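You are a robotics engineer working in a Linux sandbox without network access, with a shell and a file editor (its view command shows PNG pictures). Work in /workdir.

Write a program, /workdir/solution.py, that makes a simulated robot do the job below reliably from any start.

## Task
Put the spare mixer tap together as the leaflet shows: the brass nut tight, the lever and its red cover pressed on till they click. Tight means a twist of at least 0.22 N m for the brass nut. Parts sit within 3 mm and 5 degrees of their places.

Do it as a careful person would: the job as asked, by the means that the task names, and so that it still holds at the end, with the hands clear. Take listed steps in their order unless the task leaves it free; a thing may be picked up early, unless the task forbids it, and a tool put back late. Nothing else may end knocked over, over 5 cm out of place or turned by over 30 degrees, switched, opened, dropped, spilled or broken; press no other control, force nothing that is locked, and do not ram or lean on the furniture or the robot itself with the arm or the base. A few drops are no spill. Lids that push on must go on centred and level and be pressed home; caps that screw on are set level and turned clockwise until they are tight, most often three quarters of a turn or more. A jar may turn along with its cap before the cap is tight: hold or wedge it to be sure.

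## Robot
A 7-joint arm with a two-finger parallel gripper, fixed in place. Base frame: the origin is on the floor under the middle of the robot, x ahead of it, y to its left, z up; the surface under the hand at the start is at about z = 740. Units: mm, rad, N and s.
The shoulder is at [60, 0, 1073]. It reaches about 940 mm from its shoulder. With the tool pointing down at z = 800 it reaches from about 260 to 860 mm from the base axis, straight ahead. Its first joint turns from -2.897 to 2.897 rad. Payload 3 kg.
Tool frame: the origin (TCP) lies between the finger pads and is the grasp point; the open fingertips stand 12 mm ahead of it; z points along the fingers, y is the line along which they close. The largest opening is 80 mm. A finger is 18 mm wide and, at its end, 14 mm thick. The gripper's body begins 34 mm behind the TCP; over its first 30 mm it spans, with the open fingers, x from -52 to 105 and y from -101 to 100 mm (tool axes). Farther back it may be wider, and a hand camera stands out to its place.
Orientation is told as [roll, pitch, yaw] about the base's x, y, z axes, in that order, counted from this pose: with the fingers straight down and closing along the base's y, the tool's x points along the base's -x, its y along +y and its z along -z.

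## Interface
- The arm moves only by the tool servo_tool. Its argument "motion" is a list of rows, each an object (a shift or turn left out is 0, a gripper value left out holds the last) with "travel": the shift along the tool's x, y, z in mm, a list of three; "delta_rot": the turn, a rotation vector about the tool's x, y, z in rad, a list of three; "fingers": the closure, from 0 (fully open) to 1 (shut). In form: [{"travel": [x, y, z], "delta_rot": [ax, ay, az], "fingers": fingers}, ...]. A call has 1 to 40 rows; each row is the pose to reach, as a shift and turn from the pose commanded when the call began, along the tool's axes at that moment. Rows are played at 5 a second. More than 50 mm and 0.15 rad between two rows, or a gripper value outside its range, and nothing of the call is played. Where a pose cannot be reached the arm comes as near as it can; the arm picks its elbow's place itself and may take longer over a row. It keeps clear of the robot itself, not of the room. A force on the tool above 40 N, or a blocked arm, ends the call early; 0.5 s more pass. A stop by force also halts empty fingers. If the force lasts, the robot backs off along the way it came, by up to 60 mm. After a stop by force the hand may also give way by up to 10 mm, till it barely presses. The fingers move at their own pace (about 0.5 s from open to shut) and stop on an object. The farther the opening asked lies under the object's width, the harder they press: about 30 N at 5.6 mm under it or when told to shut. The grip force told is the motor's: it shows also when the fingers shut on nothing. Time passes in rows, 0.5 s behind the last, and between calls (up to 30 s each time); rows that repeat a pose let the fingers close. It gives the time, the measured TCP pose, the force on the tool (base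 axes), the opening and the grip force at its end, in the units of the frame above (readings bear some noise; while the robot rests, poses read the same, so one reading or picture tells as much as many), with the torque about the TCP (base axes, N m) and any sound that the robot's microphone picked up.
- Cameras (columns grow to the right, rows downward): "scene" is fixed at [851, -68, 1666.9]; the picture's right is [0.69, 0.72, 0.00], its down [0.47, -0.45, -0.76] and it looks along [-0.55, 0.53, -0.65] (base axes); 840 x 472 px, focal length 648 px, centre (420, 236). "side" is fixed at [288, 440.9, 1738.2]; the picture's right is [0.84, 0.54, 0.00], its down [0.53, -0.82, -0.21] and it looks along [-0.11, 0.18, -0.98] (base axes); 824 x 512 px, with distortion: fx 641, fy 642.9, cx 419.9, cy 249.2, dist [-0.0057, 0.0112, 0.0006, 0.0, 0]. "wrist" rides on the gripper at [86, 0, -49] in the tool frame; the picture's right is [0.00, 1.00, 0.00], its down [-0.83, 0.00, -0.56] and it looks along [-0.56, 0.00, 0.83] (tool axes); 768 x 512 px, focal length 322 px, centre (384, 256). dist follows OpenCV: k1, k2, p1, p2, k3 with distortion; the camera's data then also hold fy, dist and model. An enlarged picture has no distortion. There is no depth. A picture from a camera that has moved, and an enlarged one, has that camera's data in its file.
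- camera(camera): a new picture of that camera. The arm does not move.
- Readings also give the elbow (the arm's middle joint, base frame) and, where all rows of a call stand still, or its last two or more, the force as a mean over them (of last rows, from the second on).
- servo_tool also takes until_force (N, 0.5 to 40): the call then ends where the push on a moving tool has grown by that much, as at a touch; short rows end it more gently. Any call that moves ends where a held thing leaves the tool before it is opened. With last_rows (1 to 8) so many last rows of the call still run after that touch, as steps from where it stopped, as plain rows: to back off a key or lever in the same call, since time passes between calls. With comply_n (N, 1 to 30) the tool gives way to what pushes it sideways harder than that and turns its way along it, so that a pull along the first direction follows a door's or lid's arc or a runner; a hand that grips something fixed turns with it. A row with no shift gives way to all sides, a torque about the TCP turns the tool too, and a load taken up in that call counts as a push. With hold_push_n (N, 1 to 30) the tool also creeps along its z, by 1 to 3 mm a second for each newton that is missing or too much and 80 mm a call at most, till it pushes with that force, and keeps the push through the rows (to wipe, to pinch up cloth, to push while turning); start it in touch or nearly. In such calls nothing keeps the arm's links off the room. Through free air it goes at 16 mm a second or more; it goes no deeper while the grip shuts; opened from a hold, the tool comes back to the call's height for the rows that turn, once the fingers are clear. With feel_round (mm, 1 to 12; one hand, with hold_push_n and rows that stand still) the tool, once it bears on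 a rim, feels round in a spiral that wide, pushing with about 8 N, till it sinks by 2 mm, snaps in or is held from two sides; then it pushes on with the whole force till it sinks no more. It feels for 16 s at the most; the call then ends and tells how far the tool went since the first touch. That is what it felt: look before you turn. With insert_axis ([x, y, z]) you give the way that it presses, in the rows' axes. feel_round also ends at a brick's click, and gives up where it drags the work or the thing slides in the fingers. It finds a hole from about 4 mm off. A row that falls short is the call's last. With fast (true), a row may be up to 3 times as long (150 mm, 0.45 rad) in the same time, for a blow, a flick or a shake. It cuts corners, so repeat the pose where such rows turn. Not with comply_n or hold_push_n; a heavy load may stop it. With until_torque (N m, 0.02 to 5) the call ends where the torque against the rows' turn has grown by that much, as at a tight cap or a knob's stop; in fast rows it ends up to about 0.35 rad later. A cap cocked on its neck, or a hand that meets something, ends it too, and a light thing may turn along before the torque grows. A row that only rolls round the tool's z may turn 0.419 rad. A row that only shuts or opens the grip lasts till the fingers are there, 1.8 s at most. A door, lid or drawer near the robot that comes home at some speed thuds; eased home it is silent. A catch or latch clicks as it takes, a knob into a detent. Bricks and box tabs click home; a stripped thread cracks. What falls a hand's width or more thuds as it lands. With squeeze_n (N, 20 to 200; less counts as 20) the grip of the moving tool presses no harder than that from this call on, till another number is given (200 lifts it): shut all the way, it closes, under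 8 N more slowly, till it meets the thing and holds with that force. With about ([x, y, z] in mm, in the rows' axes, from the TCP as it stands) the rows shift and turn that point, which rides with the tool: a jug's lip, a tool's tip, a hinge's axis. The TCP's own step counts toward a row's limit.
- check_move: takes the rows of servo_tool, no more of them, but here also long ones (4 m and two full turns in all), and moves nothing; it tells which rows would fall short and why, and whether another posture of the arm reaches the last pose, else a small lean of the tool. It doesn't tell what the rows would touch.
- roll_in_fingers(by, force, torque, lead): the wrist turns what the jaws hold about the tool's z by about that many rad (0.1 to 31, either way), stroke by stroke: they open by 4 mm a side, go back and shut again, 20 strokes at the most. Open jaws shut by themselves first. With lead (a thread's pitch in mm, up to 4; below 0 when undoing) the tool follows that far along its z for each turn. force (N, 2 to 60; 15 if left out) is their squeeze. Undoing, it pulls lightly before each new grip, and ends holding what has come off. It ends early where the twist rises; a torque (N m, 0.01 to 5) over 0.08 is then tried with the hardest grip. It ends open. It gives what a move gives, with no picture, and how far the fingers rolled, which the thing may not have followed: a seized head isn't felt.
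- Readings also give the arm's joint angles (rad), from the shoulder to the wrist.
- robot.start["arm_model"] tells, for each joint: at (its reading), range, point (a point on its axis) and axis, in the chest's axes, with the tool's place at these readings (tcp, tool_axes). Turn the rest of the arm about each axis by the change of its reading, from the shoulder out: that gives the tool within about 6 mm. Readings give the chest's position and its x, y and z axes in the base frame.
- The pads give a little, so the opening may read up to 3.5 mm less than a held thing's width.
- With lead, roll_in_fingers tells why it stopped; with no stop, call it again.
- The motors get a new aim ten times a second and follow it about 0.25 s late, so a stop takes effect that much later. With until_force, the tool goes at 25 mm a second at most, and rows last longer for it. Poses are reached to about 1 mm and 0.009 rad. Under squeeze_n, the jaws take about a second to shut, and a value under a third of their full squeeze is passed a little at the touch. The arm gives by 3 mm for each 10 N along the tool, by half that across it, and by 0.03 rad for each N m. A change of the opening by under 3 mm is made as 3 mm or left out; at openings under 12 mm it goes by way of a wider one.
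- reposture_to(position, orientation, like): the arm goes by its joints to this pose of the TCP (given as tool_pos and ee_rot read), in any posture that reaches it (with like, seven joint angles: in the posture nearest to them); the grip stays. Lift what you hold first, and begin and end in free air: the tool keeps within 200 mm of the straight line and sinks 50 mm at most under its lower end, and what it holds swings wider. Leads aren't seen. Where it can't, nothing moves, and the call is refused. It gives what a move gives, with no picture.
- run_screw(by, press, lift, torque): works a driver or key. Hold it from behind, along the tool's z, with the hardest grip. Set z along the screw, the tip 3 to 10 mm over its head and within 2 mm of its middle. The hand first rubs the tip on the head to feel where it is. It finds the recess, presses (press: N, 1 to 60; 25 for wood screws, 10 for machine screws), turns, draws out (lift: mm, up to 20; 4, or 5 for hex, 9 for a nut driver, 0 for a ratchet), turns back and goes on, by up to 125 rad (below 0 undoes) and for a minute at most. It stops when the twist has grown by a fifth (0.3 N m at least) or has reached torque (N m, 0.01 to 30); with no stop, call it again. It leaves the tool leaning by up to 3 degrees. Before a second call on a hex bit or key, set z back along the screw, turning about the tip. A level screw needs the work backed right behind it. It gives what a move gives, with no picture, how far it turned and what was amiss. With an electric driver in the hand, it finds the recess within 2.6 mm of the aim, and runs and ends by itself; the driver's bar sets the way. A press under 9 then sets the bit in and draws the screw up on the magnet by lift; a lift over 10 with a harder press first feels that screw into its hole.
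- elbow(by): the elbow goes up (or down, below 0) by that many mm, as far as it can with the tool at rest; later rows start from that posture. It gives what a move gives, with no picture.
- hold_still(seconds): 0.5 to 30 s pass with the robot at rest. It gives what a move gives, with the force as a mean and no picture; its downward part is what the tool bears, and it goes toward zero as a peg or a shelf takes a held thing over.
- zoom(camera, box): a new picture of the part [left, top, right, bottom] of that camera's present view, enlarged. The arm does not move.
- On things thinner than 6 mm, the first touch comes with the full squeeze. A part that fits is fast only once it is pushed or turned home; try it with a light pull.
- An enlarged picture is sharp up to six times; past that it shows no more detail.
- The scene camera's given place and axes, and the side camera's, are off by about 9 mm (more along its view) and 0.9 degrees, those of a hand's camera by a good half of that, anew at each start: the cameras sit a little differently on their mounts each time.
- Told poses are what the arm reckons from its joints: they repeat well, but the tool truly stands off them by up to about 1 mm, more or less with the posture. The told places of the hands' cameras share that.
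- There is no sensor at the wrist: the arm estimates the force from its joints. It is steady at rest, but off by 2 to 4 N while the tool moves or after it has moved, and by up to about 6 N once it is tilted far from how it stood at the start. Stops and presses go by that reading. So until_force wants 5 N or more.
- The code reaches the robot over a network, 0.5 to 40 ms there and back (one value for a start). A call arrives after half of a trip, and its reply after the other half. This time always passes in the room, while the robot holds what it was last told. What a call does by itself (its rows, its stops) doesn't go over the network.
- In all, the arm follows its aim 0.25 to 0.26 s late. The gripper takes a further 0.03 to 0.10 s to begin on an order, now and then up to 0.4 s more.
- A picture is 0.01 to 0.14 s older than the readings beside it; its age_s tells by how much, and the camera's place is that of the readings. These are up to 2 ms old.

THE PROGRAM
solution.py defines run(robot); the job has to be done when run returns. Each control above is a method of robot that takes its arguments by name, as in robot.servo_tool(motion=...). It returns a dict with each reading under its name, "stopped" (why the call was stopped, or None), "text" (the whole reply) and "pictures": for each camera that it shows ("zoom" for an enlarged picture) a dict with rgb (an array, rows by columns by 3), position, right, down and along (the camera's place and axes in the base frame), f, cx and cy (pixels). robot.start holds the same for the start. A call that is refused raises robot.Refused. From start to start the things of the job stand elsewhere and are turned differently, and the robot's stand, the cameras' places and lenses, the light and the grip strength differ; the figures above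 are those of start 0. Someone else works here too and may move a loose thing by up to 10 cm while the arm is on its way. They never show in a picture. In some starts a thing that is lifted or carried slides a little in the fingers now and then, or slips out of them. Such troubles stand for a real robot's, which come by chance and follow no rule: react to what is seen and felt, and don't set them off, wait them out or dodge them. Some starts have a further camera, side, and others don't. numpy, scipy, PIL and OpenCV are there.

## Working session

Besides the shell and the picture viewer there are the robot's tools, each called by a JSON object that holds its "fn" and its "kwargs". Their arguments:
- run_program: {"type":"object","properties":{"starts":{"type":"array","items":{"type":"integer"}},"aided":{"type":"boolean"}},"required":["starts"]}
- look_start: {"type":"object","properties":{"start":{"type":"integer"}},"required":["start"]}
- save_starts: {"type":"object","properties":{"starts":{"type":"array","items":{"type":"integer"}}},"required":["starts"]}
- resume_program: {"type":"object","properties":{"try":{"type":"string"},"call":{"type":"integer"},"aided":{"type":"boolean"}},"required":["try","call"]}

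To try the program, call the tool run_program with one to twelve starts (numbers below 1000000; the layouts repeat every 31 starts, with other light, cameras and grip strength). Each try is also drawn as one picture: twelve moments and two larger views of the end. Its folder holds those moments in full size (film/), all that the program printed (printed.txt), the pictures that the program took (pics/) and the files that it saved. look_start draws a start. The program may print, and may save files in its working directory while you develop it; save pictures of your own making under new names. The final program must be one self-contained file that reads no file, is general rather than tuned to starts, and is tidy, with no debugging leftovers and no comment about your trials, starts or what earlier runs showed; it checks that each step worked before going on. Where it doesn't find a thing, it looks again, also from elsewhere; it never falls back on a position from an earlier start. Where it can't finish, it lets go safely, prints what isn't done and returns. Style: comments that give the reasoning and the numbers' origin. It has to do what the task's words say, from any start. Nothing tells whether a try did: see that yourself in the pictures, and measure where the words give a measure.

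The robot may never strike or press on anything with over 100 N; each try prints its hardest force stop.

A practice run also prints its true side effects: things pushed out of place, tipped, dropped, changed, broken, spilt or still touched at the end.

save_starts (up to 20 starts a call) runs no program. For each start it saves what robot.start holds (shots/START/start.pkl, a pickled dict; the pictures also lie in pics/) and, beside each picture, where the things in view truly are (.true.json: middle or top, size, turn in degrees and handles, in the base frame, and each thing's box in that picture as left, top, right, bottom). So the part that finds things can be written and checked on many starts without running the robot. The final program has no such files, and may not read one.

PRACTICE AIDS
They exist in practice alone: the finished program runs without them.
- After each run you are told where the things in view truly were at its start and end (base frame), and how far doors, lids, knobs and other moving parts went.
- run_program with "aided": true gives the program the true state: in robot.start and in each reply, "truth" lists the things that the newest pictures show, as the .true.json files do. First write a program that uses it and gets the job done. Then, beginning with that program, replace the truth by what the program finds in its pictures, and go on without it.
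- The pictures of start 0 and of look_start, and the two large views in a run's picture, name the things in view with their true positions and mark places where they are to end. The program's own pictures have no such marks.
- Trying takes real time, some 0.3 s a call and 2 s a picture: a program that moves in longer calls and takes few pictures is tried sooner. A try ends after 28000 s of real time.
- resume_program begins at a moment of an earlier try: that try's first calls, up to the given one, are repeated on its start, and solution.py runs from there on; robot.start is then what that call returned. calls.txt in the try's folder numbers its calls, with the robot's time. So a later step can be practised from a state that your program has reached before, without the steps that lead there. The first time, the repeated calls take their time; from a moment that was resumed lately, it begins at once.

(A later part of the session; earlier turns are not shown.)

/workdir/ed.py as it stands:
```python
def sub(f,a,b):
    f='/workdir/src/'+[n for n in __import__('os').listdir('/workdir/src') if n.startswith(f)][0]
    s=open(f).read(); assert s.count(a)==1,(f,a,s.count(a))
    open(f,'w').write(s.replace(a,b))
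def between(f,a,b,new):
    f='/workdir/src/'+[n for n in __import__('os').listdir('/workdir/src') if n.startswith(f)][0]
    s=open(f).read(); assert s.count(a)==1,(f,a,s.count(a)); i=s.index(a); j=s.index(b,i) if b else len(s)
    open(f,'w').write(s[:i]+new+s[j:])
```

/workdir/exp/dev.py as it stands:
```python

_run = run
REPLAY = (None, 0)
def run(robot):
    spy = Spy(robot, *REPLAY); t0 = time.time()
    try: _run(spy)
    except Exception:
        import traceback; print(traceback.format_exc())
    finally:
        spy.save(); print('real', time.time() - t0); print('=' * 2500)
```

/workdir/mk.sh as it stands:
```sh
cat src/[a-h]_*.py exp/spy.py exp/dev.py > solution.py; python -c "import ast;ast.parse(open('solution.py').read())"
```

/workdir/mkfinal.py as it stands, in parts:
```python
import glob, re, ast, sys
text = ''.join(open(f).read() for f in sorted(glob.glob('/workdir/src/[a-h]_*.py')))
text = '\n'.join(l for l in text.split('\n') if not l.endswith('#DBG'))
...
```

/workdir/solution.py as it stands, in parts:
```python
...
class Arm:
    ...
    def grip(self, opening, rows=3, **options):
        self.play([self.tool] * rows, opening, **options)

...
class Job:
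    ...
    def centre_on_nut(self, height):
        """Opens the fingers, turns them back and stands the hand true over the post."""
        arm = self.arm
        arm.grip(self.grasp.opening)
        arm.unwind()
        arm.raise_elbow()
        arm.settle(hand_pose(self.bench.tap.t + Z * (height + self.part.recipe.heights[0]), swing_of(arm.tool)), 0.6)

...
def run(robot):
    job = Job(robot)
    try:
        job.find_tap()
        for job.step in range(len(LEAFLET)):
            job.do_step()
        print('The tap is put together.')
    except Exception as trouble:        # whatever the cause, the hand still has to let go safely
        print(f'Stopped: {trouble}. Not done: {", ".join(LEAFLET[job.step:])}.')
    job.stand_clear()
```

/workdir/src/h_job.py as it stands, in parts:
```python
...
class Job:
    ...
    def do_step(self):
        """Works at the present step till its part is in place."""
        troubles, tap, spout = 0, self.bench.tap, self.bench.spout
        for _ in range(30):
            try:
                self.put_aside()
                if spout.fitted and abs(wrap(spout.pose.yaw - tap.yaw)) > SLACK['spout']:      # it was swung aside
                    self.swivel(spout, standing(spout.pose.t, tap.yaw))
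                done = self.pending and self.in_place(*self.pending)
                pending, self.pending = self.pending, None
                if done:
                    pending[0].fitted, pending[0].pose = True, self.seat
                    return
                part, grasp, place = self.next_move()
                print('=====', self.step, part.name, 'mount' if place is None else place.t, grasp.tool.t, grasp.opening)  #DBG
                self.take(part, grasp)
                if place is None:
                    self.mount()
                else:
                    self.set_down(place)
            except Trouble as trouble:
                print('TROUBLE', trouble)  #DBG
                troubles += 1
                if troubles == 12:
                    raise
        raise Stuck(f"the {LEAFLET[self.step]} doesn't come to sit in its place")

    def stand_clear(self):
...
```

```bash
cd /workdir && cat > /tmp/e.py <<'EOF'
import sys; sys.path.insert(0,'/workdir')
from ed import *
sub('h','''        arm.grip(self.grasp.opening)
        print('TWIST', twist, zero, torques)  #DBG
''','''        arm.grip(self.grasp.opening)
        print('TWIST', twist, zero, torques)  #DBG
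        print(f'The brass nut holds a twist of {twist:.2f} N m.')
''')
sub('h','''                print('TROUBLE', trouble)  #DBG
                troubles += 1
                if troubles == 12:
                    raise
''','''                print('TROUBLE', trouble)  #DBG
                troubles += 1
                if troubles == 12:
                    raise
                print(f'Trying again, as {trouble}.')
''')
sub('h','''        print('The tap is put together.')''','''        print('The tap is put together: the brass nut is tight, and the lever and its cover have clicked.')''')
EOF
python /tmp/e.py; python mkfinal.py; python -c "import solution" && cp solution.py bak/final_b.py && cp src/*.py bak/src_n/; tail -62 solution.py
```

```text
arg unused eye edges 232
arg unused up edges 232
2141 lines
            if part.pose is not None:
                return False
            self.unseen.remove(part.name)
            part.pose, seated = shown, seated or mounted
        cocked = not seated and self.step < DROPPED and self.bench.on_tap(part) and part.pose.tilt < 0.35
        if cocked and 72 < part.pose.t[2] - TABLE < POST_TOP:
            self.push_down(part.pose)
            seated = self.look_on_tap(part, True)
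            if part.pose is None:
                return True
        if seated and part.name == 'spout':
            self.line_up(part)
        if seated:
            return part.name not in FASTENED
        # A ring that hangs out of the fingers' reach is driven home by the spout.
        return self.step < DROPPED and part.pose is not None and part.pose.t[2] < TABLE + 76

    def do_step(self):
        """Works at the present step till its part is in place."""
        troubles, tap, spout = 0, self.bench.tap, self.bench.spout
        for _ in range(30):
            try:
                self.put_aside()
                if spout.fitted and abs(wrap(spout.pose.yaw - tap.yaw)) > SLACK['spout']:      # it was swung aside
                    self.swivel(spout, standing(spout.pose.t, tap.yaw))
                done = self.pending and self.in_place(*self.pending)
                pending, self.pending = self.pending, None
                if done:
                    pending[0].fitted, pending[0].pose = True, self.seat
                    return
                part, grasp, place = self.next_move()
                self.take(part, grasp)
                if place is None:
                    self.mount()
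                else:
                    self.set_down(place)
            except Trouble as trouble:
                troubles += 1
                if troubles == 12:
                    raise
                print(f'Trying again, as {trouble}.')
        raise Stuck(f"the {LEAFLET[self.step]} doesn't come to sit in its place")

    def stand_clear(self):
        """Leaves the hand empty, open and well over the bench."""
        try:
            self.put_aside()
            self.arm.shift(Z * max(0.0, TABLE + 340 - self.arm.tool.t[2]), stride=20)
        except (Trouble, self.robot.Refused) as trouble:
            print(f"The hand isn't clear: {trouble}.")


def run(robot):
    job = Job(robot)
    try:
        job.find_tap()
        for job.step in range(len(LEAFLET)):
            job.do_step()
        print('The tap is put together: the brass nut is tight, and the lever and its cover have clicked.')
    except Exception as trouble:        # whatever the cause, the hand still has to let go safely
        print(f'Stopped: {trouble}. Not done: {", ".join(LEAFLET[job.step:])}.')
    job.stand_clear()
```

{"fn": "run_program", "kwargs": {"starts": [265,266,267,268,269,270,271,272,273,274]}}

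```text
start 265: the program ran to its end; ended at 547 s after 280 calls; force stops 0; side effects: none; picture: runs/044_start265/film.png
truly, at the start (base frame, mm): base seal middle [529.0, -120.0, 762.0], turned -101.0 degrees; plinth ring middle [589.0, -517.0, 747.0], turned 42.0 degrees; slip ring middle [618.0, -136.0, 762.0], turned -101.0 degrees; swivel spout middle [525.0, 6.0, 771.0], turned -164.0 degrees; slip ring middle [706.0, -153.0, 762.0], turned -101.0 degrees; tap cartridge middle [439.0, -513.0, 774.0], turned -33.0 degrees; dome cover middle [564.0, -390.0, 758.0], turned 25.0 degrees; brass nut middle [784.0, -291.0, 748.0], turned 170.0 degrees; spare tap lever middle [741.0, -524.0, 758.0], turned 23.0 degrees; screw cover middle [415.0, -358.0, 746.0], turned 175.0 degrees; tap parts board middle [626.0, -92.0, 766.0], turned -101.0 degrees; rail knob middle [578.0, 95.0, 752.0], turned -90.0 degrees
truly, at the end (base frame, mm): base seal middle [618.0, -280.0, 754.0], turned -107.0 degrees; plinth ring middle [618.0, -280.0, 764.0], turned 60.0 degrees; slip ring middle [618.0, -280.0, 774.0], turned -120.0 degrees; swivel spout middle [618.0, -206.0, 819.0], turned -90.0 degrees; slip ring middle [618.0, -279.0, 835.0], turned 67.0 degrees; tap cartridge middle [618.0, -279.0, 859.0], turned -8.0 degrees; dome cover middle [618.0, -279.0, 856.0], turned 65.0 degrees; brass nut middle [618.0, -280.0, 855.0], turned 137.0 degrees; spare tap lever middle [618.0, -242.0, 895.0], turned -90.0 degrees; screw cover middle [618.0, -279.0, 908.0], turned -168.0 degrees; tap parts board middle [626.0, -92.0, 766.0], turned -101.0 degrees; tap leaflet middle [937.0, -280.0, 873.0], turned -90.0 degrees
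The brass nut holds a twist of 0.49 N m.
The tap is put together: the brass nut is tight, and the lever and its cover have clicked.

start 266: the program ran to its end; ended at 657 s after 322 calls; force stops 0; side effects: none; picture: runs/044_start266/film.png
truly, at the start (base frame, mm): base seal middle [365.0, 423.0, 762.0], turned -57.0 degrees; plinth ring middle [686.0, 451.0, 747.0], turned -11.0 degrees; slip ring middle [440.0, 472.0, 762.0], turned -57.0 degrees; swivel spout middle [378.0, 539.0, 797.0], turned -147.0 degrees; slip ring middle [516.0, 521.0, 762.0], turned -57.0 degrees; tap cartridge middle [561.0, 115.0, 774.0], turned 122.0 degrees; dome cover middle [483.0, 287.0, 758.0], turned -114.0 degrees; brass nut middle [516.0, 191.0, 748.0], turned 20.0 degrees; spare tap lever middle [660.0, 330.0, 758.0], turned -54.0 degrees; screw cover middle [593.0, 469.0, 746.0], turned 57.0 degrees; tap parts board middle [416.0, 510.0, 766.0], turned -57.0 degrees; rail knob middle [271.0, 617.0, 752.0], turned -45.0 degrees; cutlery pot middle [317.0, 706.0, 787.0], turned -45.0 degrees; rail knob middle [228.0, 660.0, 752.0], turned -45.0 degrees
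truly, at the end (base frame, mm): base seal middle [564.0, 380.0, 754.0], turned -160.0 degrees; plinth ring middle [565.0, 381.0, 764.0], turned -7.0 degrees; slip ring middle [565.0, 380.0, 774.0], turned -140.0 degrees; swivel spout middle [512.0, 433.0, 819.0], turned -45.0 degrees; slip ring middle [564.0, 381.0, 835.0], turned -66.0 degrees; tap cartridge middle [564.0, 380.0, 859.0], turned 144.0 degrees; dome cover middle [564.0, 381.0, 856.0], turned -115.0 degrees; brass nut middle [564.0, 380.0, 855.0], turned 11.0 degrees; spare tap lever middle [537.0, 406.0, 895.0], turned -43.0 degrees; screw cover middle [564.0, 380.0, 908.0], turned 57.0 degrees; tap parts board middle [416.0, 510.0, 766.0], turned -57.0 degrees; tap leaflet middle [757.0, 611.0, 873.0], turned -47.0 degrees
Trying again, as the fingers didn't get hold of the plinth ring.
The brass nut holds a twist of 0.69 N m.
The tap is put together: the brass nut is tight, and the lever and its cover have clicked.

start 267: the program ran to its end; ended at 536 s after 278 calls; force stops 0; side effects: none; picture: runs/044_start267/film.png
truly, at the start (base frame, mm): base seal middle [9.0, 536.0, 762.0], turned -2.0 degrees; plinth ring middle [303.0, 549.0, 747.0], turned 79.0 degrees; slip ring middle [11.0, 626.0, 762.0], turned -2.0 degrees; swivel spout middle [-79.0, 612.0, 797.0], turned -92.0 degrees; slip ring middle [14.0, 716.0, 762.0], turned -2.0 degrees; tap cartridge middle [305.0, 674.0, 774.0], turned 111.0 degrees; dome cover middle [513.0, 514.0, 758.0], turned -10.0 degrees; brass nut middle [169.0, 731.0, 748.0], turned -170.0 degrees; spare tap lever middle [144.0, 483.0, 758.0], turned 80.0 degrees; screw cover middle [397.0, 625.0, 746.0], turned 143.0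 degrees; tap parts board middle [-33.0, 627.0, 766.0], turned -2.0 degrees; rail knob middle [-195.0, 578.0, 752.0], turned 0.0 degrees
truly, at the end (base frame, mm): base seal middle [181.0, 617.0, 754.0], turned -133.0 degrees; plinth ring middle [180.0, 617.0, 764.0], turned 90.0 degrees; slip ring middle [181.0, 618.0, 774.0], turned -94.0 degrees; swivel spout middle [106.0, 618.0, 819.0], turned 0.0 degrees; slip ring middle [180.0, 618.0, 835.0], turned -177.0 degrees; tap cartridge middle [180.0, 618.0, 859.0], turned 123.0 degrees; dome cover middle [180.0, 618.0, 856.0], turned 23.0 degrees; brass nut middle [180.0, 618.0, 855.0], turned 20.0 degrees; spare tap lever middle [143.0, 618.0, 895.0], turned 0.0 degrees; screw cover middle [180.0, 618.0, 908.0], turned 162.0 degrees; tap parts board middle [-33.0, 628.0, 766.0], turned -2.0 degrees; tap leaflet middle [180.0, 937.0, 873.0], turned 0.0 degrees
The brass nut holds a twist of 0.42 N m.
The tap is put together: the brass nut is tight, and the lever and its cover have clicked.

start 268: the program ran to its end; ended at 697 s after 346 calls; force stops 0; side effects: none; picture: runs/044_start268/film.png
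truly, at the start (base frame, mm): base seal middle [400.0, 503.0, 762.0], turned -49.0 degrees; plinth ring middle [554.0, 111.0, 747.0], turned 48.0 degrees; slip ring middle [468.0, 562.0, 762.0], turned -49.0 degrees; swivel spout middle [346.0, 669.0, 765.0], turned -167.0 degrees; slip ring middle [537.0, 620.0, 762.0], turned -49.0 degrees; tap cartridge middle [769.0, 408.0, 774.0], turned -158.0 degrees; dome cover middle [411.0, 303.0, 758.0], turned -27.0 degrees; brass nut middle [678.0, 284.0, 748.0], turned -104.0 degrees; spare tap lever middle [842.0, 341.0, 758.0], turned 69.0 degrees; screw cover middle [694.0, 361.0, 746.0], turned -37.0 degrees
truly, at the end (base frame, mm): base seal middle [529.0, 416.0, 754.0], turned -67.0 degrees; plinth ring middle [529.0, 416.0, 764.0], turned 74.0 degrees; slip ring middle [529.0, 416.0, 774.0], turned -60.0 degrees; swivel spout middle [477.0, 468.0, 819.0], turned -45.0 degrees; slip ring middle [529.0, 416.0, 835.0], turned -59.0 degrees; tap cartridge middle [529.0, 416.0, 859.0], turned -146.0 degrees; dome cover middle [529.0, 416.0, 856.0], turned -23.0 degrees; brass nut middle [529.0, 416.0, 855.0], turned -109.0 degrees; spare tap lever middle [502.0, 442.0, 895.0], turned -45.0 degrees; screw cover middle [529.0, 416.0, 908.0], turned -27.0 degrees; tap parts board middle [439.0, 596.0, 766.0], turned -49.0 degrees; tap leaflet middle [754.0, 641.0, 873.0], turned -45.0 degrees
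The brass nut holds a twist of 0.32 N m.
The tap is put together: the brass nut is tight, and the lever and its cover have clicked.

start 269: the program ran to its end; ended at 879 s after 387 calls; force stops 0; side effects: none; picture: runs/044_start269/film.png
truly, at the start (base frame, mm): base seal middle [373.0, 456.0, 762.0], turned -38.0 degrees; plinth ring middle [644.0, 278.0, 747.0], turned -45.0 degrees; slip ring middle [429.0, 527.0, 762.0], turned -38.0 degrees; swivel spout middle [532.0, 260.0, 771.0], turned 138.0 degrees; slip ring middle [485.0, 598.0, 762.0], turned -38.0 degrees; tap cartridge middle [685.0, 201.0, 774.0], turned -21.0 degrees; dome cover middle [587.0, 97.0, 758.0], turned 107.0 degrees; brass nut middle [672.0, 470.0, 748.0], turned 144.0 degrees; spare tap lever middle [826.0, 301.0, 758.0], turned -24.0 degrees; screw cover middle [538.0, 486.0, 746.0], turned -34.0 degrees; tap parts board middle [394.0, 555.0, 766.0], turned -38.0 degrees; rail knob middle [271.0, 617.0, 752.0], turned -45.0 degrees; cutlery pot middle [317.0, 706.0, 787.0], turned -45.0 degrees; rail knob middle [228.0, 660.0, 752.0], turned -45.0 degrees
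truly, at the end (base frame, mm): base seal middle [564.0, 380.0, 754.0], turned -3.0 degrees; plinth ring middle [563.0, 381.0, 764.0], turned -89.0 degrees; slip ring middle [565.0, 380.0, 774.0], turned -54.0 degrees; swivel spout middle [512.0, 433.0, 819.0], turned -45.0 degrees; slip ring middle [564.0, 381.0, 835.0], turned -39.0 degrees; tap cartridge middle [564.0, 380.0, 859.0], turned 49.0 degrees; dome cover middle [564.0, 380.0, 856.0], turned 136.0 degrees; brass nut middle [564.0, 380.0, 855.0], turned 95.0 degrees; spare tap lever middle [537.0, 407.0, 895.0], turned -44.0 degrees; screw cover middle [564.0, 380.0, 908.0], turned -39.0 degrees; tap leaflet middle [773.0, 612.0, 873.0], turned -45.0 degrees; tap parts board middle [394.0, 555.0, 766.0], turned -38.0 degrees
Trying again, as the base seal slipped in the fingers.
Trying again, as the plinth ring slipped in the fingers.
Trying again, as the cartridge slipped in the fingers.
The brass nut holds a twist of 0.40 N m.
The tap is put together: the brass nut is tight, and the lever and its cover have clicked.

start 270: the program ran to its end; ended at 557 s after 294 calls; force stops 0; side effects: none; picture: runs/044_start270/film.png
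truly, at the start (base frame, mm): base seal middle [471.0, 28.0, 762.0], turned -99.0 degrees; plinth ring middle [665.0, -287.0, 747.0], turned 6.0 degrees; slip ring middle [560.0, 14.0, 762.0], turned -99.0 degrees; swivel spout middle [652.0, 161.0, 772.0], turned 168.0 degrees; slip ring middle [649.0, -1.0, 762.0], turned -99.0 degrees; tap cartridge middle [756.0, -78.0, 774.0], turned 96.0 degrees; dome cover middle [487.0, -252.0, 758.0], turned 156.0 degrees; brass nut middle [559.0, -418.0, 748.0], turned -162.0 degrees; spare tap lever middle [669.0, -448.0, 758.0], turned -4.0 degrees; screw cover middle [731.0, -285.0, 746.0], turned 31.0 degrees
truly, at the end (base frame, mm): base seal middle [618.0, -130.0, 754.0], turned -109.0 degrees; plinth ring middle [618.0, -131.0, 764.0], turned 22.0 degrees; slip ring middle [618.0, -129.0, 835.0], turned -112.0 degrees; swivel spout middle [618.0, -56.0, 819.0], turned -90.0 degrees; slip ring middle [619.0, -130.0, 774.0], turned -135.0 degrees; tap cartridge middle [618.0, -130.0, 859.0], turned 91.0 degrees; dome cover middle [618.0, -130.0, 856.0], turned 173.0 degrees; brass nut middle [618.0, -130.0, 855.0], turned -156.0 degrees; spare tap lever middle [618.0, -92.0, 895.0], turned -90.0 degrees; screw cover middle [618.0, -130.0, 908.0], turned 39.0 degrees; tap parts board middle [567.0, 58.0, 766.0], turned -99.0 degrees; tap leaflet middle [920.0, -72.0, 873.0], turned -90.0 degrees
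The brass nut holds a twist of 0.36 N m.
The tap is put together: the brass nut is tight, and the lever and its cover have clicked.

start 271: the program ran to its end; ended at 663 s after 320 calls; force stops 0; side effects: none; picture: runs/044_start271/film.png
truly, at the start (base frame, mm): base seal middle [350.0, 492.0, 762.0], turned -36.0 degrees; plinth ring middle [527.0, 340.0, 747.0], turned -46.0 degrees; slip ring middle [403.0, 565.0, 762.0], turned -36.0 degrees; swivel spout middle [385.0, 339.0, 771.0], turned 168.0 degrees; slip ring middle [455.0, 638.0, 762.0], turned -36.0 degrees; tap cartridge middle [633.0, 426.0, 774.0], turned -63.0 degrees; dome cover middle [502.0, 215.0, 758.0], turned -120.0 degrees; brass nut middle [612.0, 568.0, 748.0], turned -22.0 degrees; spare tap lever middle [754.0, 201.0, 758.0], turned -179.0 degrees; screw cover middle [536.0, 713.0, 746.0], turned 26.0 degrees
truly, at the end (base frame, mm): base seal middle [529.0, 486.0, 755.0], turned -44.0 degrees; plinth ring middle [529.0, 487.0, 764.0], turned -37.0 degrees; slip ring middle [529.0, 487.0, 774.0], turned -50.0 degrees; swivel spout middle [477.0, 539.0, 819.0], turned -45.0 degrees; slip ring middle [529.0, 487.0, 835.0], turned -72.0 degrees; tap cartridge middle [529.0, 486.0, 859.0], turned -77.0 degrees; dome cover middle [529.0, 487.0, 856.0], turned -96.0 degrees; brass nut middle [529.0, 486.0, 855.0], turned 180.0 degrees; spare tap lever middle [502.0, 513.0, 895.0], turned -44.0 degrees; screw cover middle [529.0, 486.0, 908.0], turned 17.0 degrees; tap parts board middle [366.0, 591.0, 766.0], turned -36.0 degrees; tap leaflet middle [791.0, 654.0, 873.0], turned -43.0 degrees
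Trying again, as the cartridge isn't where it was.
The brass nut holds a twist of 0.66 N m.
The tap is put together: the brass nut is tight, and the lever and its cover have clicked.

start 272: the program ran to its end; ended at 606 s after 303 calls; force stops 0; side effects: none; picture: runs/044_start272/film.png
truly, at the start (base frame, mm): base seal middle [235.0, 558.0, 762.0], turned -57.0 degrees; plinth ring middle [590.0, 343.0, 747.0], turned 37.0 degrees; slip ring middle [311.0, 606.0, 762.0], turned -57.0 degrees; swivel spout middle [352.0, 487.0, 771.0], turned -134.0 degrees; slip ring middle [387.0, 655.0, 762.0], turned -57.0 degrees; tap cartridge middle [703.0, 385.0, 774.0], turned -106.0 degrees; dome cover middle [509.0, 386.0, 758.0], turned -31.0 degrees; brass nut middle [691.0, 479.0, 748.0], turned -120.0 degrees; spare tap lever middle [816.0, 318.0, 758.0], turned -147.0 degrees; screw cover middle [564.0, 523.0, 746.0], turned 66.0 degrees
truly, at the end (base frame, mm): base seal middle [458.0, 487.0, 754.0], turned -87.0 degrees; plinth ring middle [458.0, 487.0, 764.0], turned 59.0 degrees; slip ring middle [458.0, 486.0, 774.0], turned -74.0 degrees; swivel spout middle [406.0, 539.0, 819.0], turned -45.0 degrees; slip ring middle [458.0, 487.0, 835.0], turned -67.0 degrees; tap cartridge middle [458.0, 487.0, 859.0], turned -86.0 degrees; dome cover middle [458.0, 486.0, 856.0], turned -56.0 degrees; brass nut middle [458.0, 486.0, 855.0], turned -130.0 degrees; spare tap lever middle [431.0, 513.0, 895.0], turned -44.0 degrees; screw cover middle [458.0, 487.0, 908.0], turned 73.0 degrees; tap leaflet middle [684.0, 712.0, 873.0], turned -45.0 degrees; tap parts board middle [287.0, 644.0, 766.0], turned -57.0 degrees
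The brass nut holds a twist of 0.75 N m.
The tap is put together: the brass nut is tight, and the lever and its cover have clicked.

start 273: the program ran to its end; ended at 1328 s after 603 calls; force stops 0; side effects: none; picture: runs/044_start273/film.png
truly, at the start (base frame, mm): base seal middle [53.0, 563.0, 762.0], turned 8.0 degrees; plinth ring middle [399.0, 516.0, 747.0], turned 115.0 degrees; slip ring middle [40.0, 652.0, 762.0], turned 8.0 degrees; swivel spout middle [159.0, 544.0, 772.0], turned 80.0 degrees; slip ring middle [27.0, 741.0, 762.0], turned 8.0 degrees; tap cartridge middle [286.0, 803.0, 774.0], turned -139.0 degrees; dome cover middle [530.0, 546.0, 758.0], turned -74.0 degrees; brass nut middle [357.0, 691.0, 748.0], turned 27.0 degrees; spare tap lever middle [491.0, 737.0, 758.0], turned -26.0 degrees; screw cover middle [299.0, 570.0, 746.0], turned -135.0 degrees
truly, at the end (base frame, mm): base seal middle [231.0, 668.0, 754.0], turned 1.0 degrees; plinth ring middle [230.0, 668.0, 764.0], turned 131.0 degrees; slip ring middle [231.0, 668.0, 774.0], turned -6.0 degrees; swivel spout middle [156.0, 668.0, 819.0], turned 0.0 degrees; slip ring middle [230.0, 668.0, 835.0], turned 1.0 degrees; tap cartridge middle [230.0, 668.0, 859.0], turned -132.0 degrees; dome cover middle [230.0, 668.0, 856.0], turned -51.0 degrees; brass nut middle [230.0, 668.0, 855.0], turned 22.0 degrees; spare tap lever middle [192.0, 667.0, 895.0], turned 1.0 degrees; screw cover middle [230.0, 668.0, 908.0], turned -139.0 degrees; tap leaflet middle [269.0, 967.0, 873.0], turned -2.0 degrees; tap parts board middle [-5.0, 645.0, 766.0], turned 8.0 degrees
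Trying again, as the fingers didn't get hold of the cartridge.
Trying again, as the fingers didn't get hold of the cartridge.
Trying again, as the cartridge slipped in the fingers.
Trying again, as the cartridge slipped in the fingers.
Trying again, as the lever slipped in the fingers.
The brass nut holds a twist of 0.47 N m.
Trying again, as the lever slipped in the fingers.
The tap is put together: the brass nut is tight, and the lever and its cover have clicked.

start 274: the program ran to its end; ended at 755 s after 355 calls; force stops 4, the hardest at 58 N; side effects: none; picture: runs/044_start274/film.png
truly, at the start (base frame, mm): base seal middle [-8.0, 637.0, 762.0], turned -6.0 degrees; plinth ring middle [289.0, 664.0, 747.0], turned 162.0 degrees; slip ring middle [1.0, 727.0, 762.0], turned -6.0 degrees; swivel spout middle [-90.0, 719.0, 797.0], turned -96.0 degrees; slip ring middle [10.0, 816.0, 762.0], turned -6.0 degrees; tap cartridge middle [286.0, 741.0, 774.0], turned -46.0 degrees; dome cover middle [228.0, 541.0, 758.0], turned 75.0 degrees; brass nut middle [184.0, 786.0, 748.0], turned 91.0 degrees; spare tap lever middle [407.0, 746.0, 758.0], turned -112.0 degrees; screw cover middle [491.0, 489.0, 746.0], turned 8.0 degrees; tap parts board middle [-44.0, 731.0, 766.0], turned -6.0 degrees; rail knob middle [-195.0, 628.0, 752.0], turned 0.0 degrees
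truly, at the end (base frame, mm): base seal middle [180.0, 669.0, 755.0], turned -114.0 degrees; plinth ring middle [180.0, 668.0, 764.0], turned -171.0 degrees; slip ring middle [181.0, 668.0, 774.0], turned -91.0 degrees; swivel spout middle [106.0, 668.0, 819.0], turned 0.0 degrees; slip ring middle [180.0, 668.0, 835.0], turned 6.0 degrees; tap cartridge middle [180.0, 668.0, 859.0], turned -42.0 degrees; dome cover middle [180.0, 668.0, 856.0], turned 79.0 degrees; brass nut middle [180.0, 668.0, 855.0], turned 53.0 degrees; spare tap lever middle [143.0, 667.0, 895.0], turned 1.0 degrees; screw cover middle [180.0, 668.0, 908.0], turned 43.0 degrees; tap leaflet middle [180.0, 987.0, 873.0], turned 0.0 degrees; tap parts board middle [-44.0, 731.0, 766.0], turned -6.0 degrees
Trying again, as the slip ring slipped in the fingers.
Trying again, as the hand met something on its way.
Trying again, as the hand met something on its way.
Trying again, as the hand met something on its way.
Trying again, as the brass nut isn't where it was.
The brass nut holds a twist of 0.43 N m.
The tap is put together: the brass nut is tight, and the lever and its cover have clicked.
```

View /workdir/runs/044_start274/film.png

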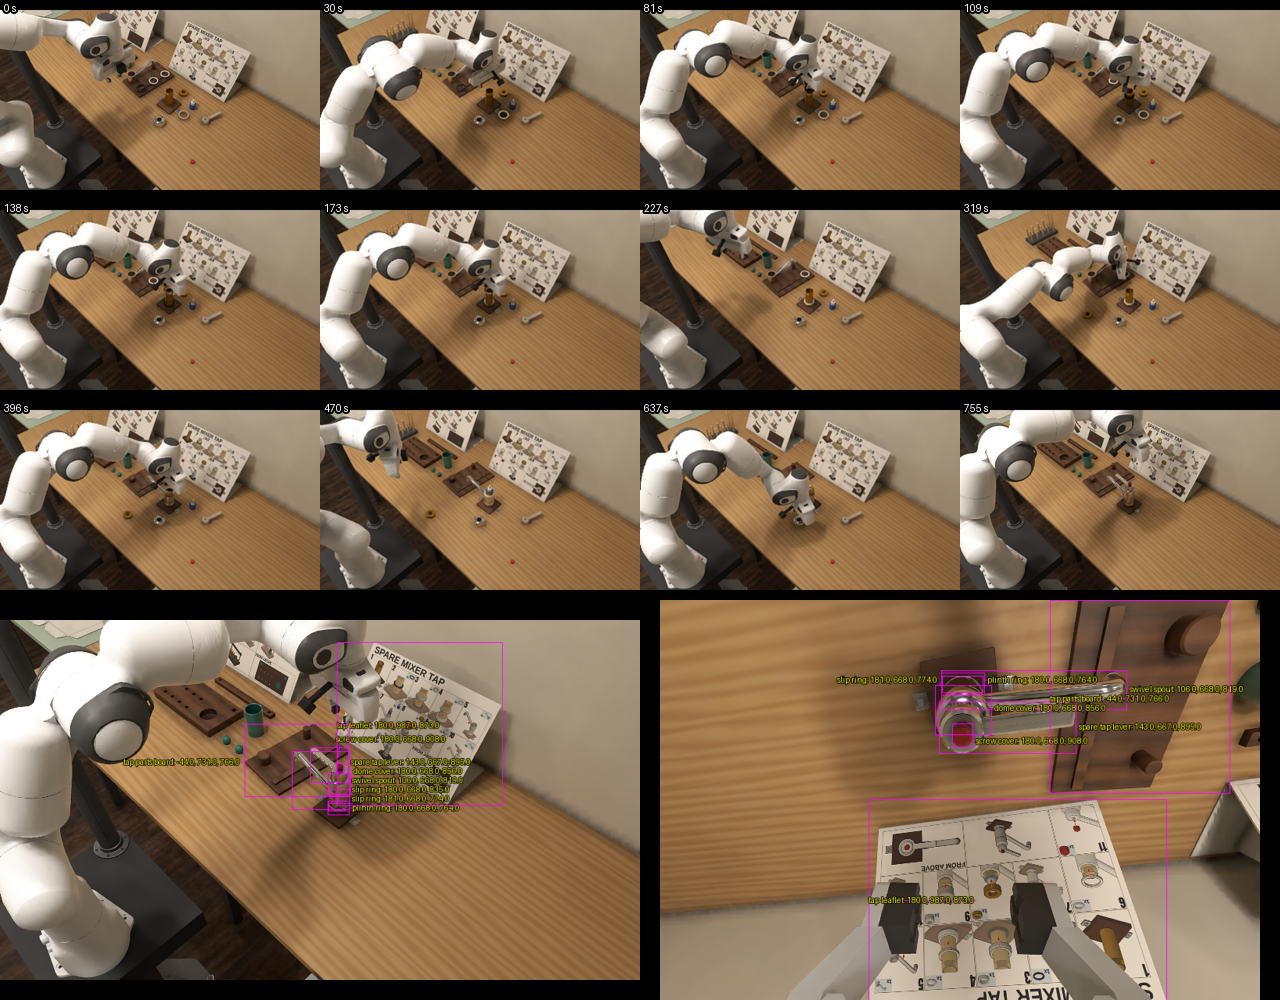

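```bash
cd /workdir; sed -n 85,175p runs/044_start274/calls.txt | awk '{printf "%s:%s:%s ", $1,$2,substr($4,1,5)}'; ls runs/044_start274/film runs/044_start274/pics | tr '\n' ' '
```

```text
85:173.2:servo 86:174.2:servo 87:176.7:servo 88:182.7:servo 89:183.9:servo 90:184.7:servo 91:185.6:servo 92:186.5:servo 93:189.6:servo 94:189.6:zoom 95:193.8:servo 96:193.8:zoom 97:199.0:servo 98:199.0:zoom 99:201.2:servo 100:201.2:zoom 101:203.9:servo 102:203.9:zoom 103:206.3:servo 104:206.3:zoom 105:208.2:servo 106:208.2:zoom 107:210.4:servo 108:210.4:zoom 109:226.8:servo 110:226.8:zoom 111:229.3:servo 112:229.3:zoom 113:232.7:servo 114:232.7:zoom 115:235.7:servo 116:236.7:elbow 117:236.7:zoom 118:239.7:servo 119:240.9:elbow 120:240.9:zoom 121:244.2:servo 122:244.3:zoom 123:247.2:servo 124:247.2:zoom 125:283.1:servo 126:283.1:zoom 127:284.5:servo 128:287.4:servo 129:288.3:servo 130:290.2:servo 131:292.1:servo 132:298.0:servo 133:300.7:servo 134:302.4:servo 135:303.3:servo 136:304.6:servo 137:306.8:servo 138:314.9:servo 139:314.9:zoom 140:316.2:servo 141:319.1:servo 142:320.1:servo 143:321.0:servo 144:321.9:servo 145:322.8:servo 146:324.1:servo 147:326.0:servo 148:332.0:servo 149:334.5:servo 150:336.2:servo 151:337.1:servo 152:338.5:servo 153:340.6:servo 154:347.2:servo 155:348.8:servo 156:348.8:zoom 157:350.2:servo 158:353.1:servo 159:354.0:servo 160:355.4:servo 161:357.3:servo 162:362.4:servo 163:362.4:zoom 164:363.7:servo 165:364.6:servo 166:365.5:servo 167:366.4:servo 168:367.3:servo 169:369.8:servo 170:374.5:servo 171:375.9:servo 172:378.0:servo 173:378.0:zoom 174:382.3:servo 175:382.3:zoom runs/044_start274/film: 00_0s.png 01_30s.png 02_81s.png 03_109s.png 04_138s.png 05_173s.png 06_227s.png 07_319s.png 08_396s.png 09_470s.png 10_637s.png 11_755s.png  runs/044_start274/pics: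 000_scene.json 000_scene.png 000_side.json 000_side.png 000_wrist.json 000_wrist.png 002_zoom.json 002_zoom.png 006_zoom.json 006_zoom.png 008_zoom.json 008_zoom.png 011_zoom.json 011_zoom.png 013_zoom.json 013_zoom.png 015_zoom.json 015_zoom.png 018_zoom.json 018_zoom.png 021_zoom.json 021_zoom.png 025_zoom.json 025_zoom.png 027_zoom.json 027_zoom.png 031_zoom.json 031_zoom.png 042_zoom.json 042_zoom.png 050_zoom.json 050_zoom.png 053_zoom.json 053_zoom.png 055_zoom.json 055_zoom.png 063_zoom.json 063_zoom.png 066_zoom.json 066_zoom.png 075_zoom.json 075_zoom.png 087_zoom.json 087_zoom.png 090_zoom.json 090_zoom.png 099_zoom.json 099_zoom.png 114_zoom.json 114_zoom.png 117_zoom.json 117_zoom.png 119_zoom.json 119_zoom.png 121_zoom.json 121_zoom.png 123_zoom.json 123_zoom.png 126_zoom.json 126_zoom.png 128_zoom.json 128_zoom.png 130_zoom.json 130_zoom.png 133_zoom.json 133_zoom.png 135_zoom.json 135_zoom.png 137_zoom.json 137_zoom.png 140_zoom.json 140_zoom.png 144_zoom.json 144_zoom.png 146_zoom.json 146_zoom.png 148_zoom.json 148_zoom.png 151_zoom.json 151_zoom.png 165_zoom.json 165_zoom.png 184_zoom.json 184_zoom.png 192_zoom.json 192_zoom.png 203_zoom.json 203_zoom.png 205_zoom.json 205_zoom.png 213_zoom.json 213_zoom.png 222_zoom.json 222_zoom.png 224_zoom.json 224_zoom.png 233_zoom.json 233_zoom.png 240_zoom.json 240_zoom.png 242_zoom.json 242_zoom.png 245_zoom.json 245_zoom.png 247_zoom.json 247_zoom.png 249_zoom.json 249_zoom.png 251_zoom.json 251_zoom.png 253_zoom.json 253_zoom.png 255_zoom.json 255_zoom.png 257_zoom.json 257_zoom.png 260_zoom.json 260_zoom.png 262_zoom.json 262_zoom.png 272_zoom.json 272_zoom.png 327_zoom.json 327_zoom.png 336_zoom.json 336_zoom.png 346_zoom.json 346_zoom.png 348_zoom.json 348_zoom.png 356_zoom.json 356_zoom.png 369_zoom.json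 369_zoom.png 371_zoom.json 371_zoom.png 373_zoom.json 373_zoom.png 383_zoom.json 383_zoom.png 
```

```bash
cd /workdir && sed -n 176,245p runs/044_start274/calls.txt | awk '{printf "%s:%s:%s ", $1,$2,substr($4,1,5)}'; sh mk.sh
```

```text
176:383.7:servo 177:386.6:servo 178:387.5:servo 179:388.8:servo 180:390.7:servo 181:396.2:servo 182:396.2:zoom 183:397.5:servo 184:398.4:servo 185:399.3:servo 186:400.2:servo 187:402.7:servo 188:404.9:servo 189:406.2:servo 190:408.3:servo 191:408.3:zoom 192:410.9:servo 193:410.9:zoom 194:412.2:servo 195:415.1:servo 196:416.0:servo 197:416.9:servo 198:418.2:servo 199:420.1:servo 200:423.5:servo 201:423.5:zoom 202:424.7:servo 203:425.6:servo 204:428.1:servo 205:430.6:servo 206:432.3:servo 207:434.4:servo 208:434.4:zoom 209:438.0:servo 210:438.0:zoom 211:442.5:servo 212:442.5:zoom 213:444.7:servo 214:444.7:zoom 215:446.6:servo 216:446.6:zoom 217:448.8:servo 218:448.8:zoom 219:451.5:servo 220:451.5:zoom 221:453.6:servo 222:453.7:zoom 223:465.3:servo 224:465.3:zoom 225:469.6:servo 226:469.6:zoom 227:483.7:servo 228:483.7:zoom 229:485.1:servo 230:488.0:servo 231:488.9:servo 232:489.8:servo 233:491.1:servo 234:493.1:servo 235:498.2:servo 236:499.3:elbow 237:499.3:zoom 238:500.4:servo 239:502.9:servo 240:503.8:servo 241:504.7:servo 242:505.6:servo 243:506.5:servo 244:509.0:servo 245:510.4:servo 
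```

{"fn": "run_program", "kwargs": {"starts": [274,273]}}

```text
start 274: the program ran to its end; ended at 363 s after 92 calls; force stops 0; side effects: none; picture: runs/045_start274/film.png
truly, at the start (base frame, mm): base seal middle [-8.0, 637.0, 762.0], turned -6.0 degrees; plinth ring middle [289.0, 664.0, 747.0], turned 162.0 degrees; slip ring middle [1.0, 727.0, 762.0], turned -6.0 degrees; swivel spout middle [-90.0, 719.0, 797.0], turned -96.0 degrees; slip ring middle [10.0, 816.0, 762.0], turned -6.0 degrees; tap cartridge middle [286.0, 741.0, 774.0], turned -46.0 degrees; dome cover middle [228.0, 541.0, 758.0], turned 75.0 degrees; brass nut middle [184.0, 786.0, 748.0], turned 91.0 degrees; spare tap lever middle [407.0, 746.0, 758.0], turned -112.0 degrees; screw cover middle [491.0, 489.0, 746.0], turned 8.0 degrees; tap parts board middle [-44.0, 731.0, 766.0], turned -6.0 degrees; rail knob middle [-195.0, 628.0, 752.0], turned 0.0 degrees
truly, at the end (base frame, mm): base seal middle [105.0, 673.0, 769.0], turned -92.0 degrees; plinth ring middle [289.0, 664.0, 747.0], turned 162.0 degrees; slip ring middle [1.0, 727.0, 762.0], turned -6.0 degrees; swivel spout middle [-90.0, 719.0, 797.0], turned -96.0 degrees; slip ring middle [10.0, 816.0, 762.0], turned -6.0 degrees; tap cartridge middle [286.0, 741.0, 774.0], turned -46.0 degrees; dome cover middle [228.0, 541.0, 758.0], turned 75.0 degrees; brass nut middle [184.0, 786.0, 748.0], turned 91.0 degrees; spare tap lever middle [407.0, 746.0, 758.0], turned -112.0 degrees; screw cover middle [491.0, 489.0, 746.0], turned 8.0 degrees
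================================================================================================================================================================================================================================================================================================================================================================================================================================================================================================================================================================================================================================================================================================================================================================================================================================================================================================================================================================================================================================================================================================================================================================================================================================================================================================================================================================================================================================================================================================================================================================================================================================================================================================================================================================================================================================================================================================================================================================================================================================================================================================================================================================================================================================================================================================================================================================================================================================================================================================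===================================================================================================

start 273: the program ran to its end; ended at 668 s after 336 calls; force stops 0; side effects: none; picture: runs/045_start273/film.png
truly, at the start (base frame, mm): base seal middle [53.0, 563.0, 762.0], turned 8.0 degrees; plinth ring middle [399.0, 516.0, 747.0], turned 115.0 degrees; slip ring middle [40.0, 652.0, 762.0], turned 8.0 degrees; swivel spout middle [159.0, 544.0, 772.0], turned 80.0 degrees; slip ring middle [27.0, 741.0, 762.0], turned 8.0 degrees; tap cartridge middle [286.0, 803.0, 774.0], turned -139.0 degrees; dome cover middle [530.0, 546.0, 758.0], turned -74.0 degrees; brass nut middle [357.0, 691.0, 748.0], turned 27.0 degrees; spare tap lever middle [491.0, 737.0, 758.0], turned -26.0 degrees; screw cover middle [299.0, 570.0, 746.0], turned -135.0 degrees
truly, at the end (base frame, mm): base seal middle [230.0, 668.0, 754.0], turned -2.0 degrees; plinth ring middle [230.0, 668.0, 764.0], turned 130.0 degrees; slip ring middle [230.0, 668.0, 774.0], turned -5.0 degrees; swivel spout middle [156.0, 668.0, 819.0], turned 0.0 degrees; slip ring middle [231.0, 669.0, 835.0], turned 2.0 degrees; tap cartridge middle [231.0, 668.0, 859.0], turned -132.0 degrees; dome cover middle [230.0, 668.0, 856.0], turned -50.0 degrees; brass nut middle [230.0, 668.0, 855.0], turned 21.0 degrees; spare tap lever middle [193.0, 667.0, 895.0], turned 1.0 degrees; screw cover middle [231.0, 668.0, 908.0], turned -142.0 degrees; tap leaflet middle [269.0, 967.0, 873.0], turned -2.0 degrees; tap parts board middle [-5.0, 645.0, 766.0], turned 8.0 degrees
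================================================================================================================================================================================================================================================================================================================================================================================================================================================================================================================================================================================================================================================================================================================================================================================================================================================================================================================================================================================================================================================================================================================================================================================================================================================================================================================================================================================================================================================================================================================================================================================================================================================================================================================================================================================================================================================================================================================================================================================================================================================================================================================================================================================================================================================================================================================================================================================================================================================================================================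===================================================================================================
```

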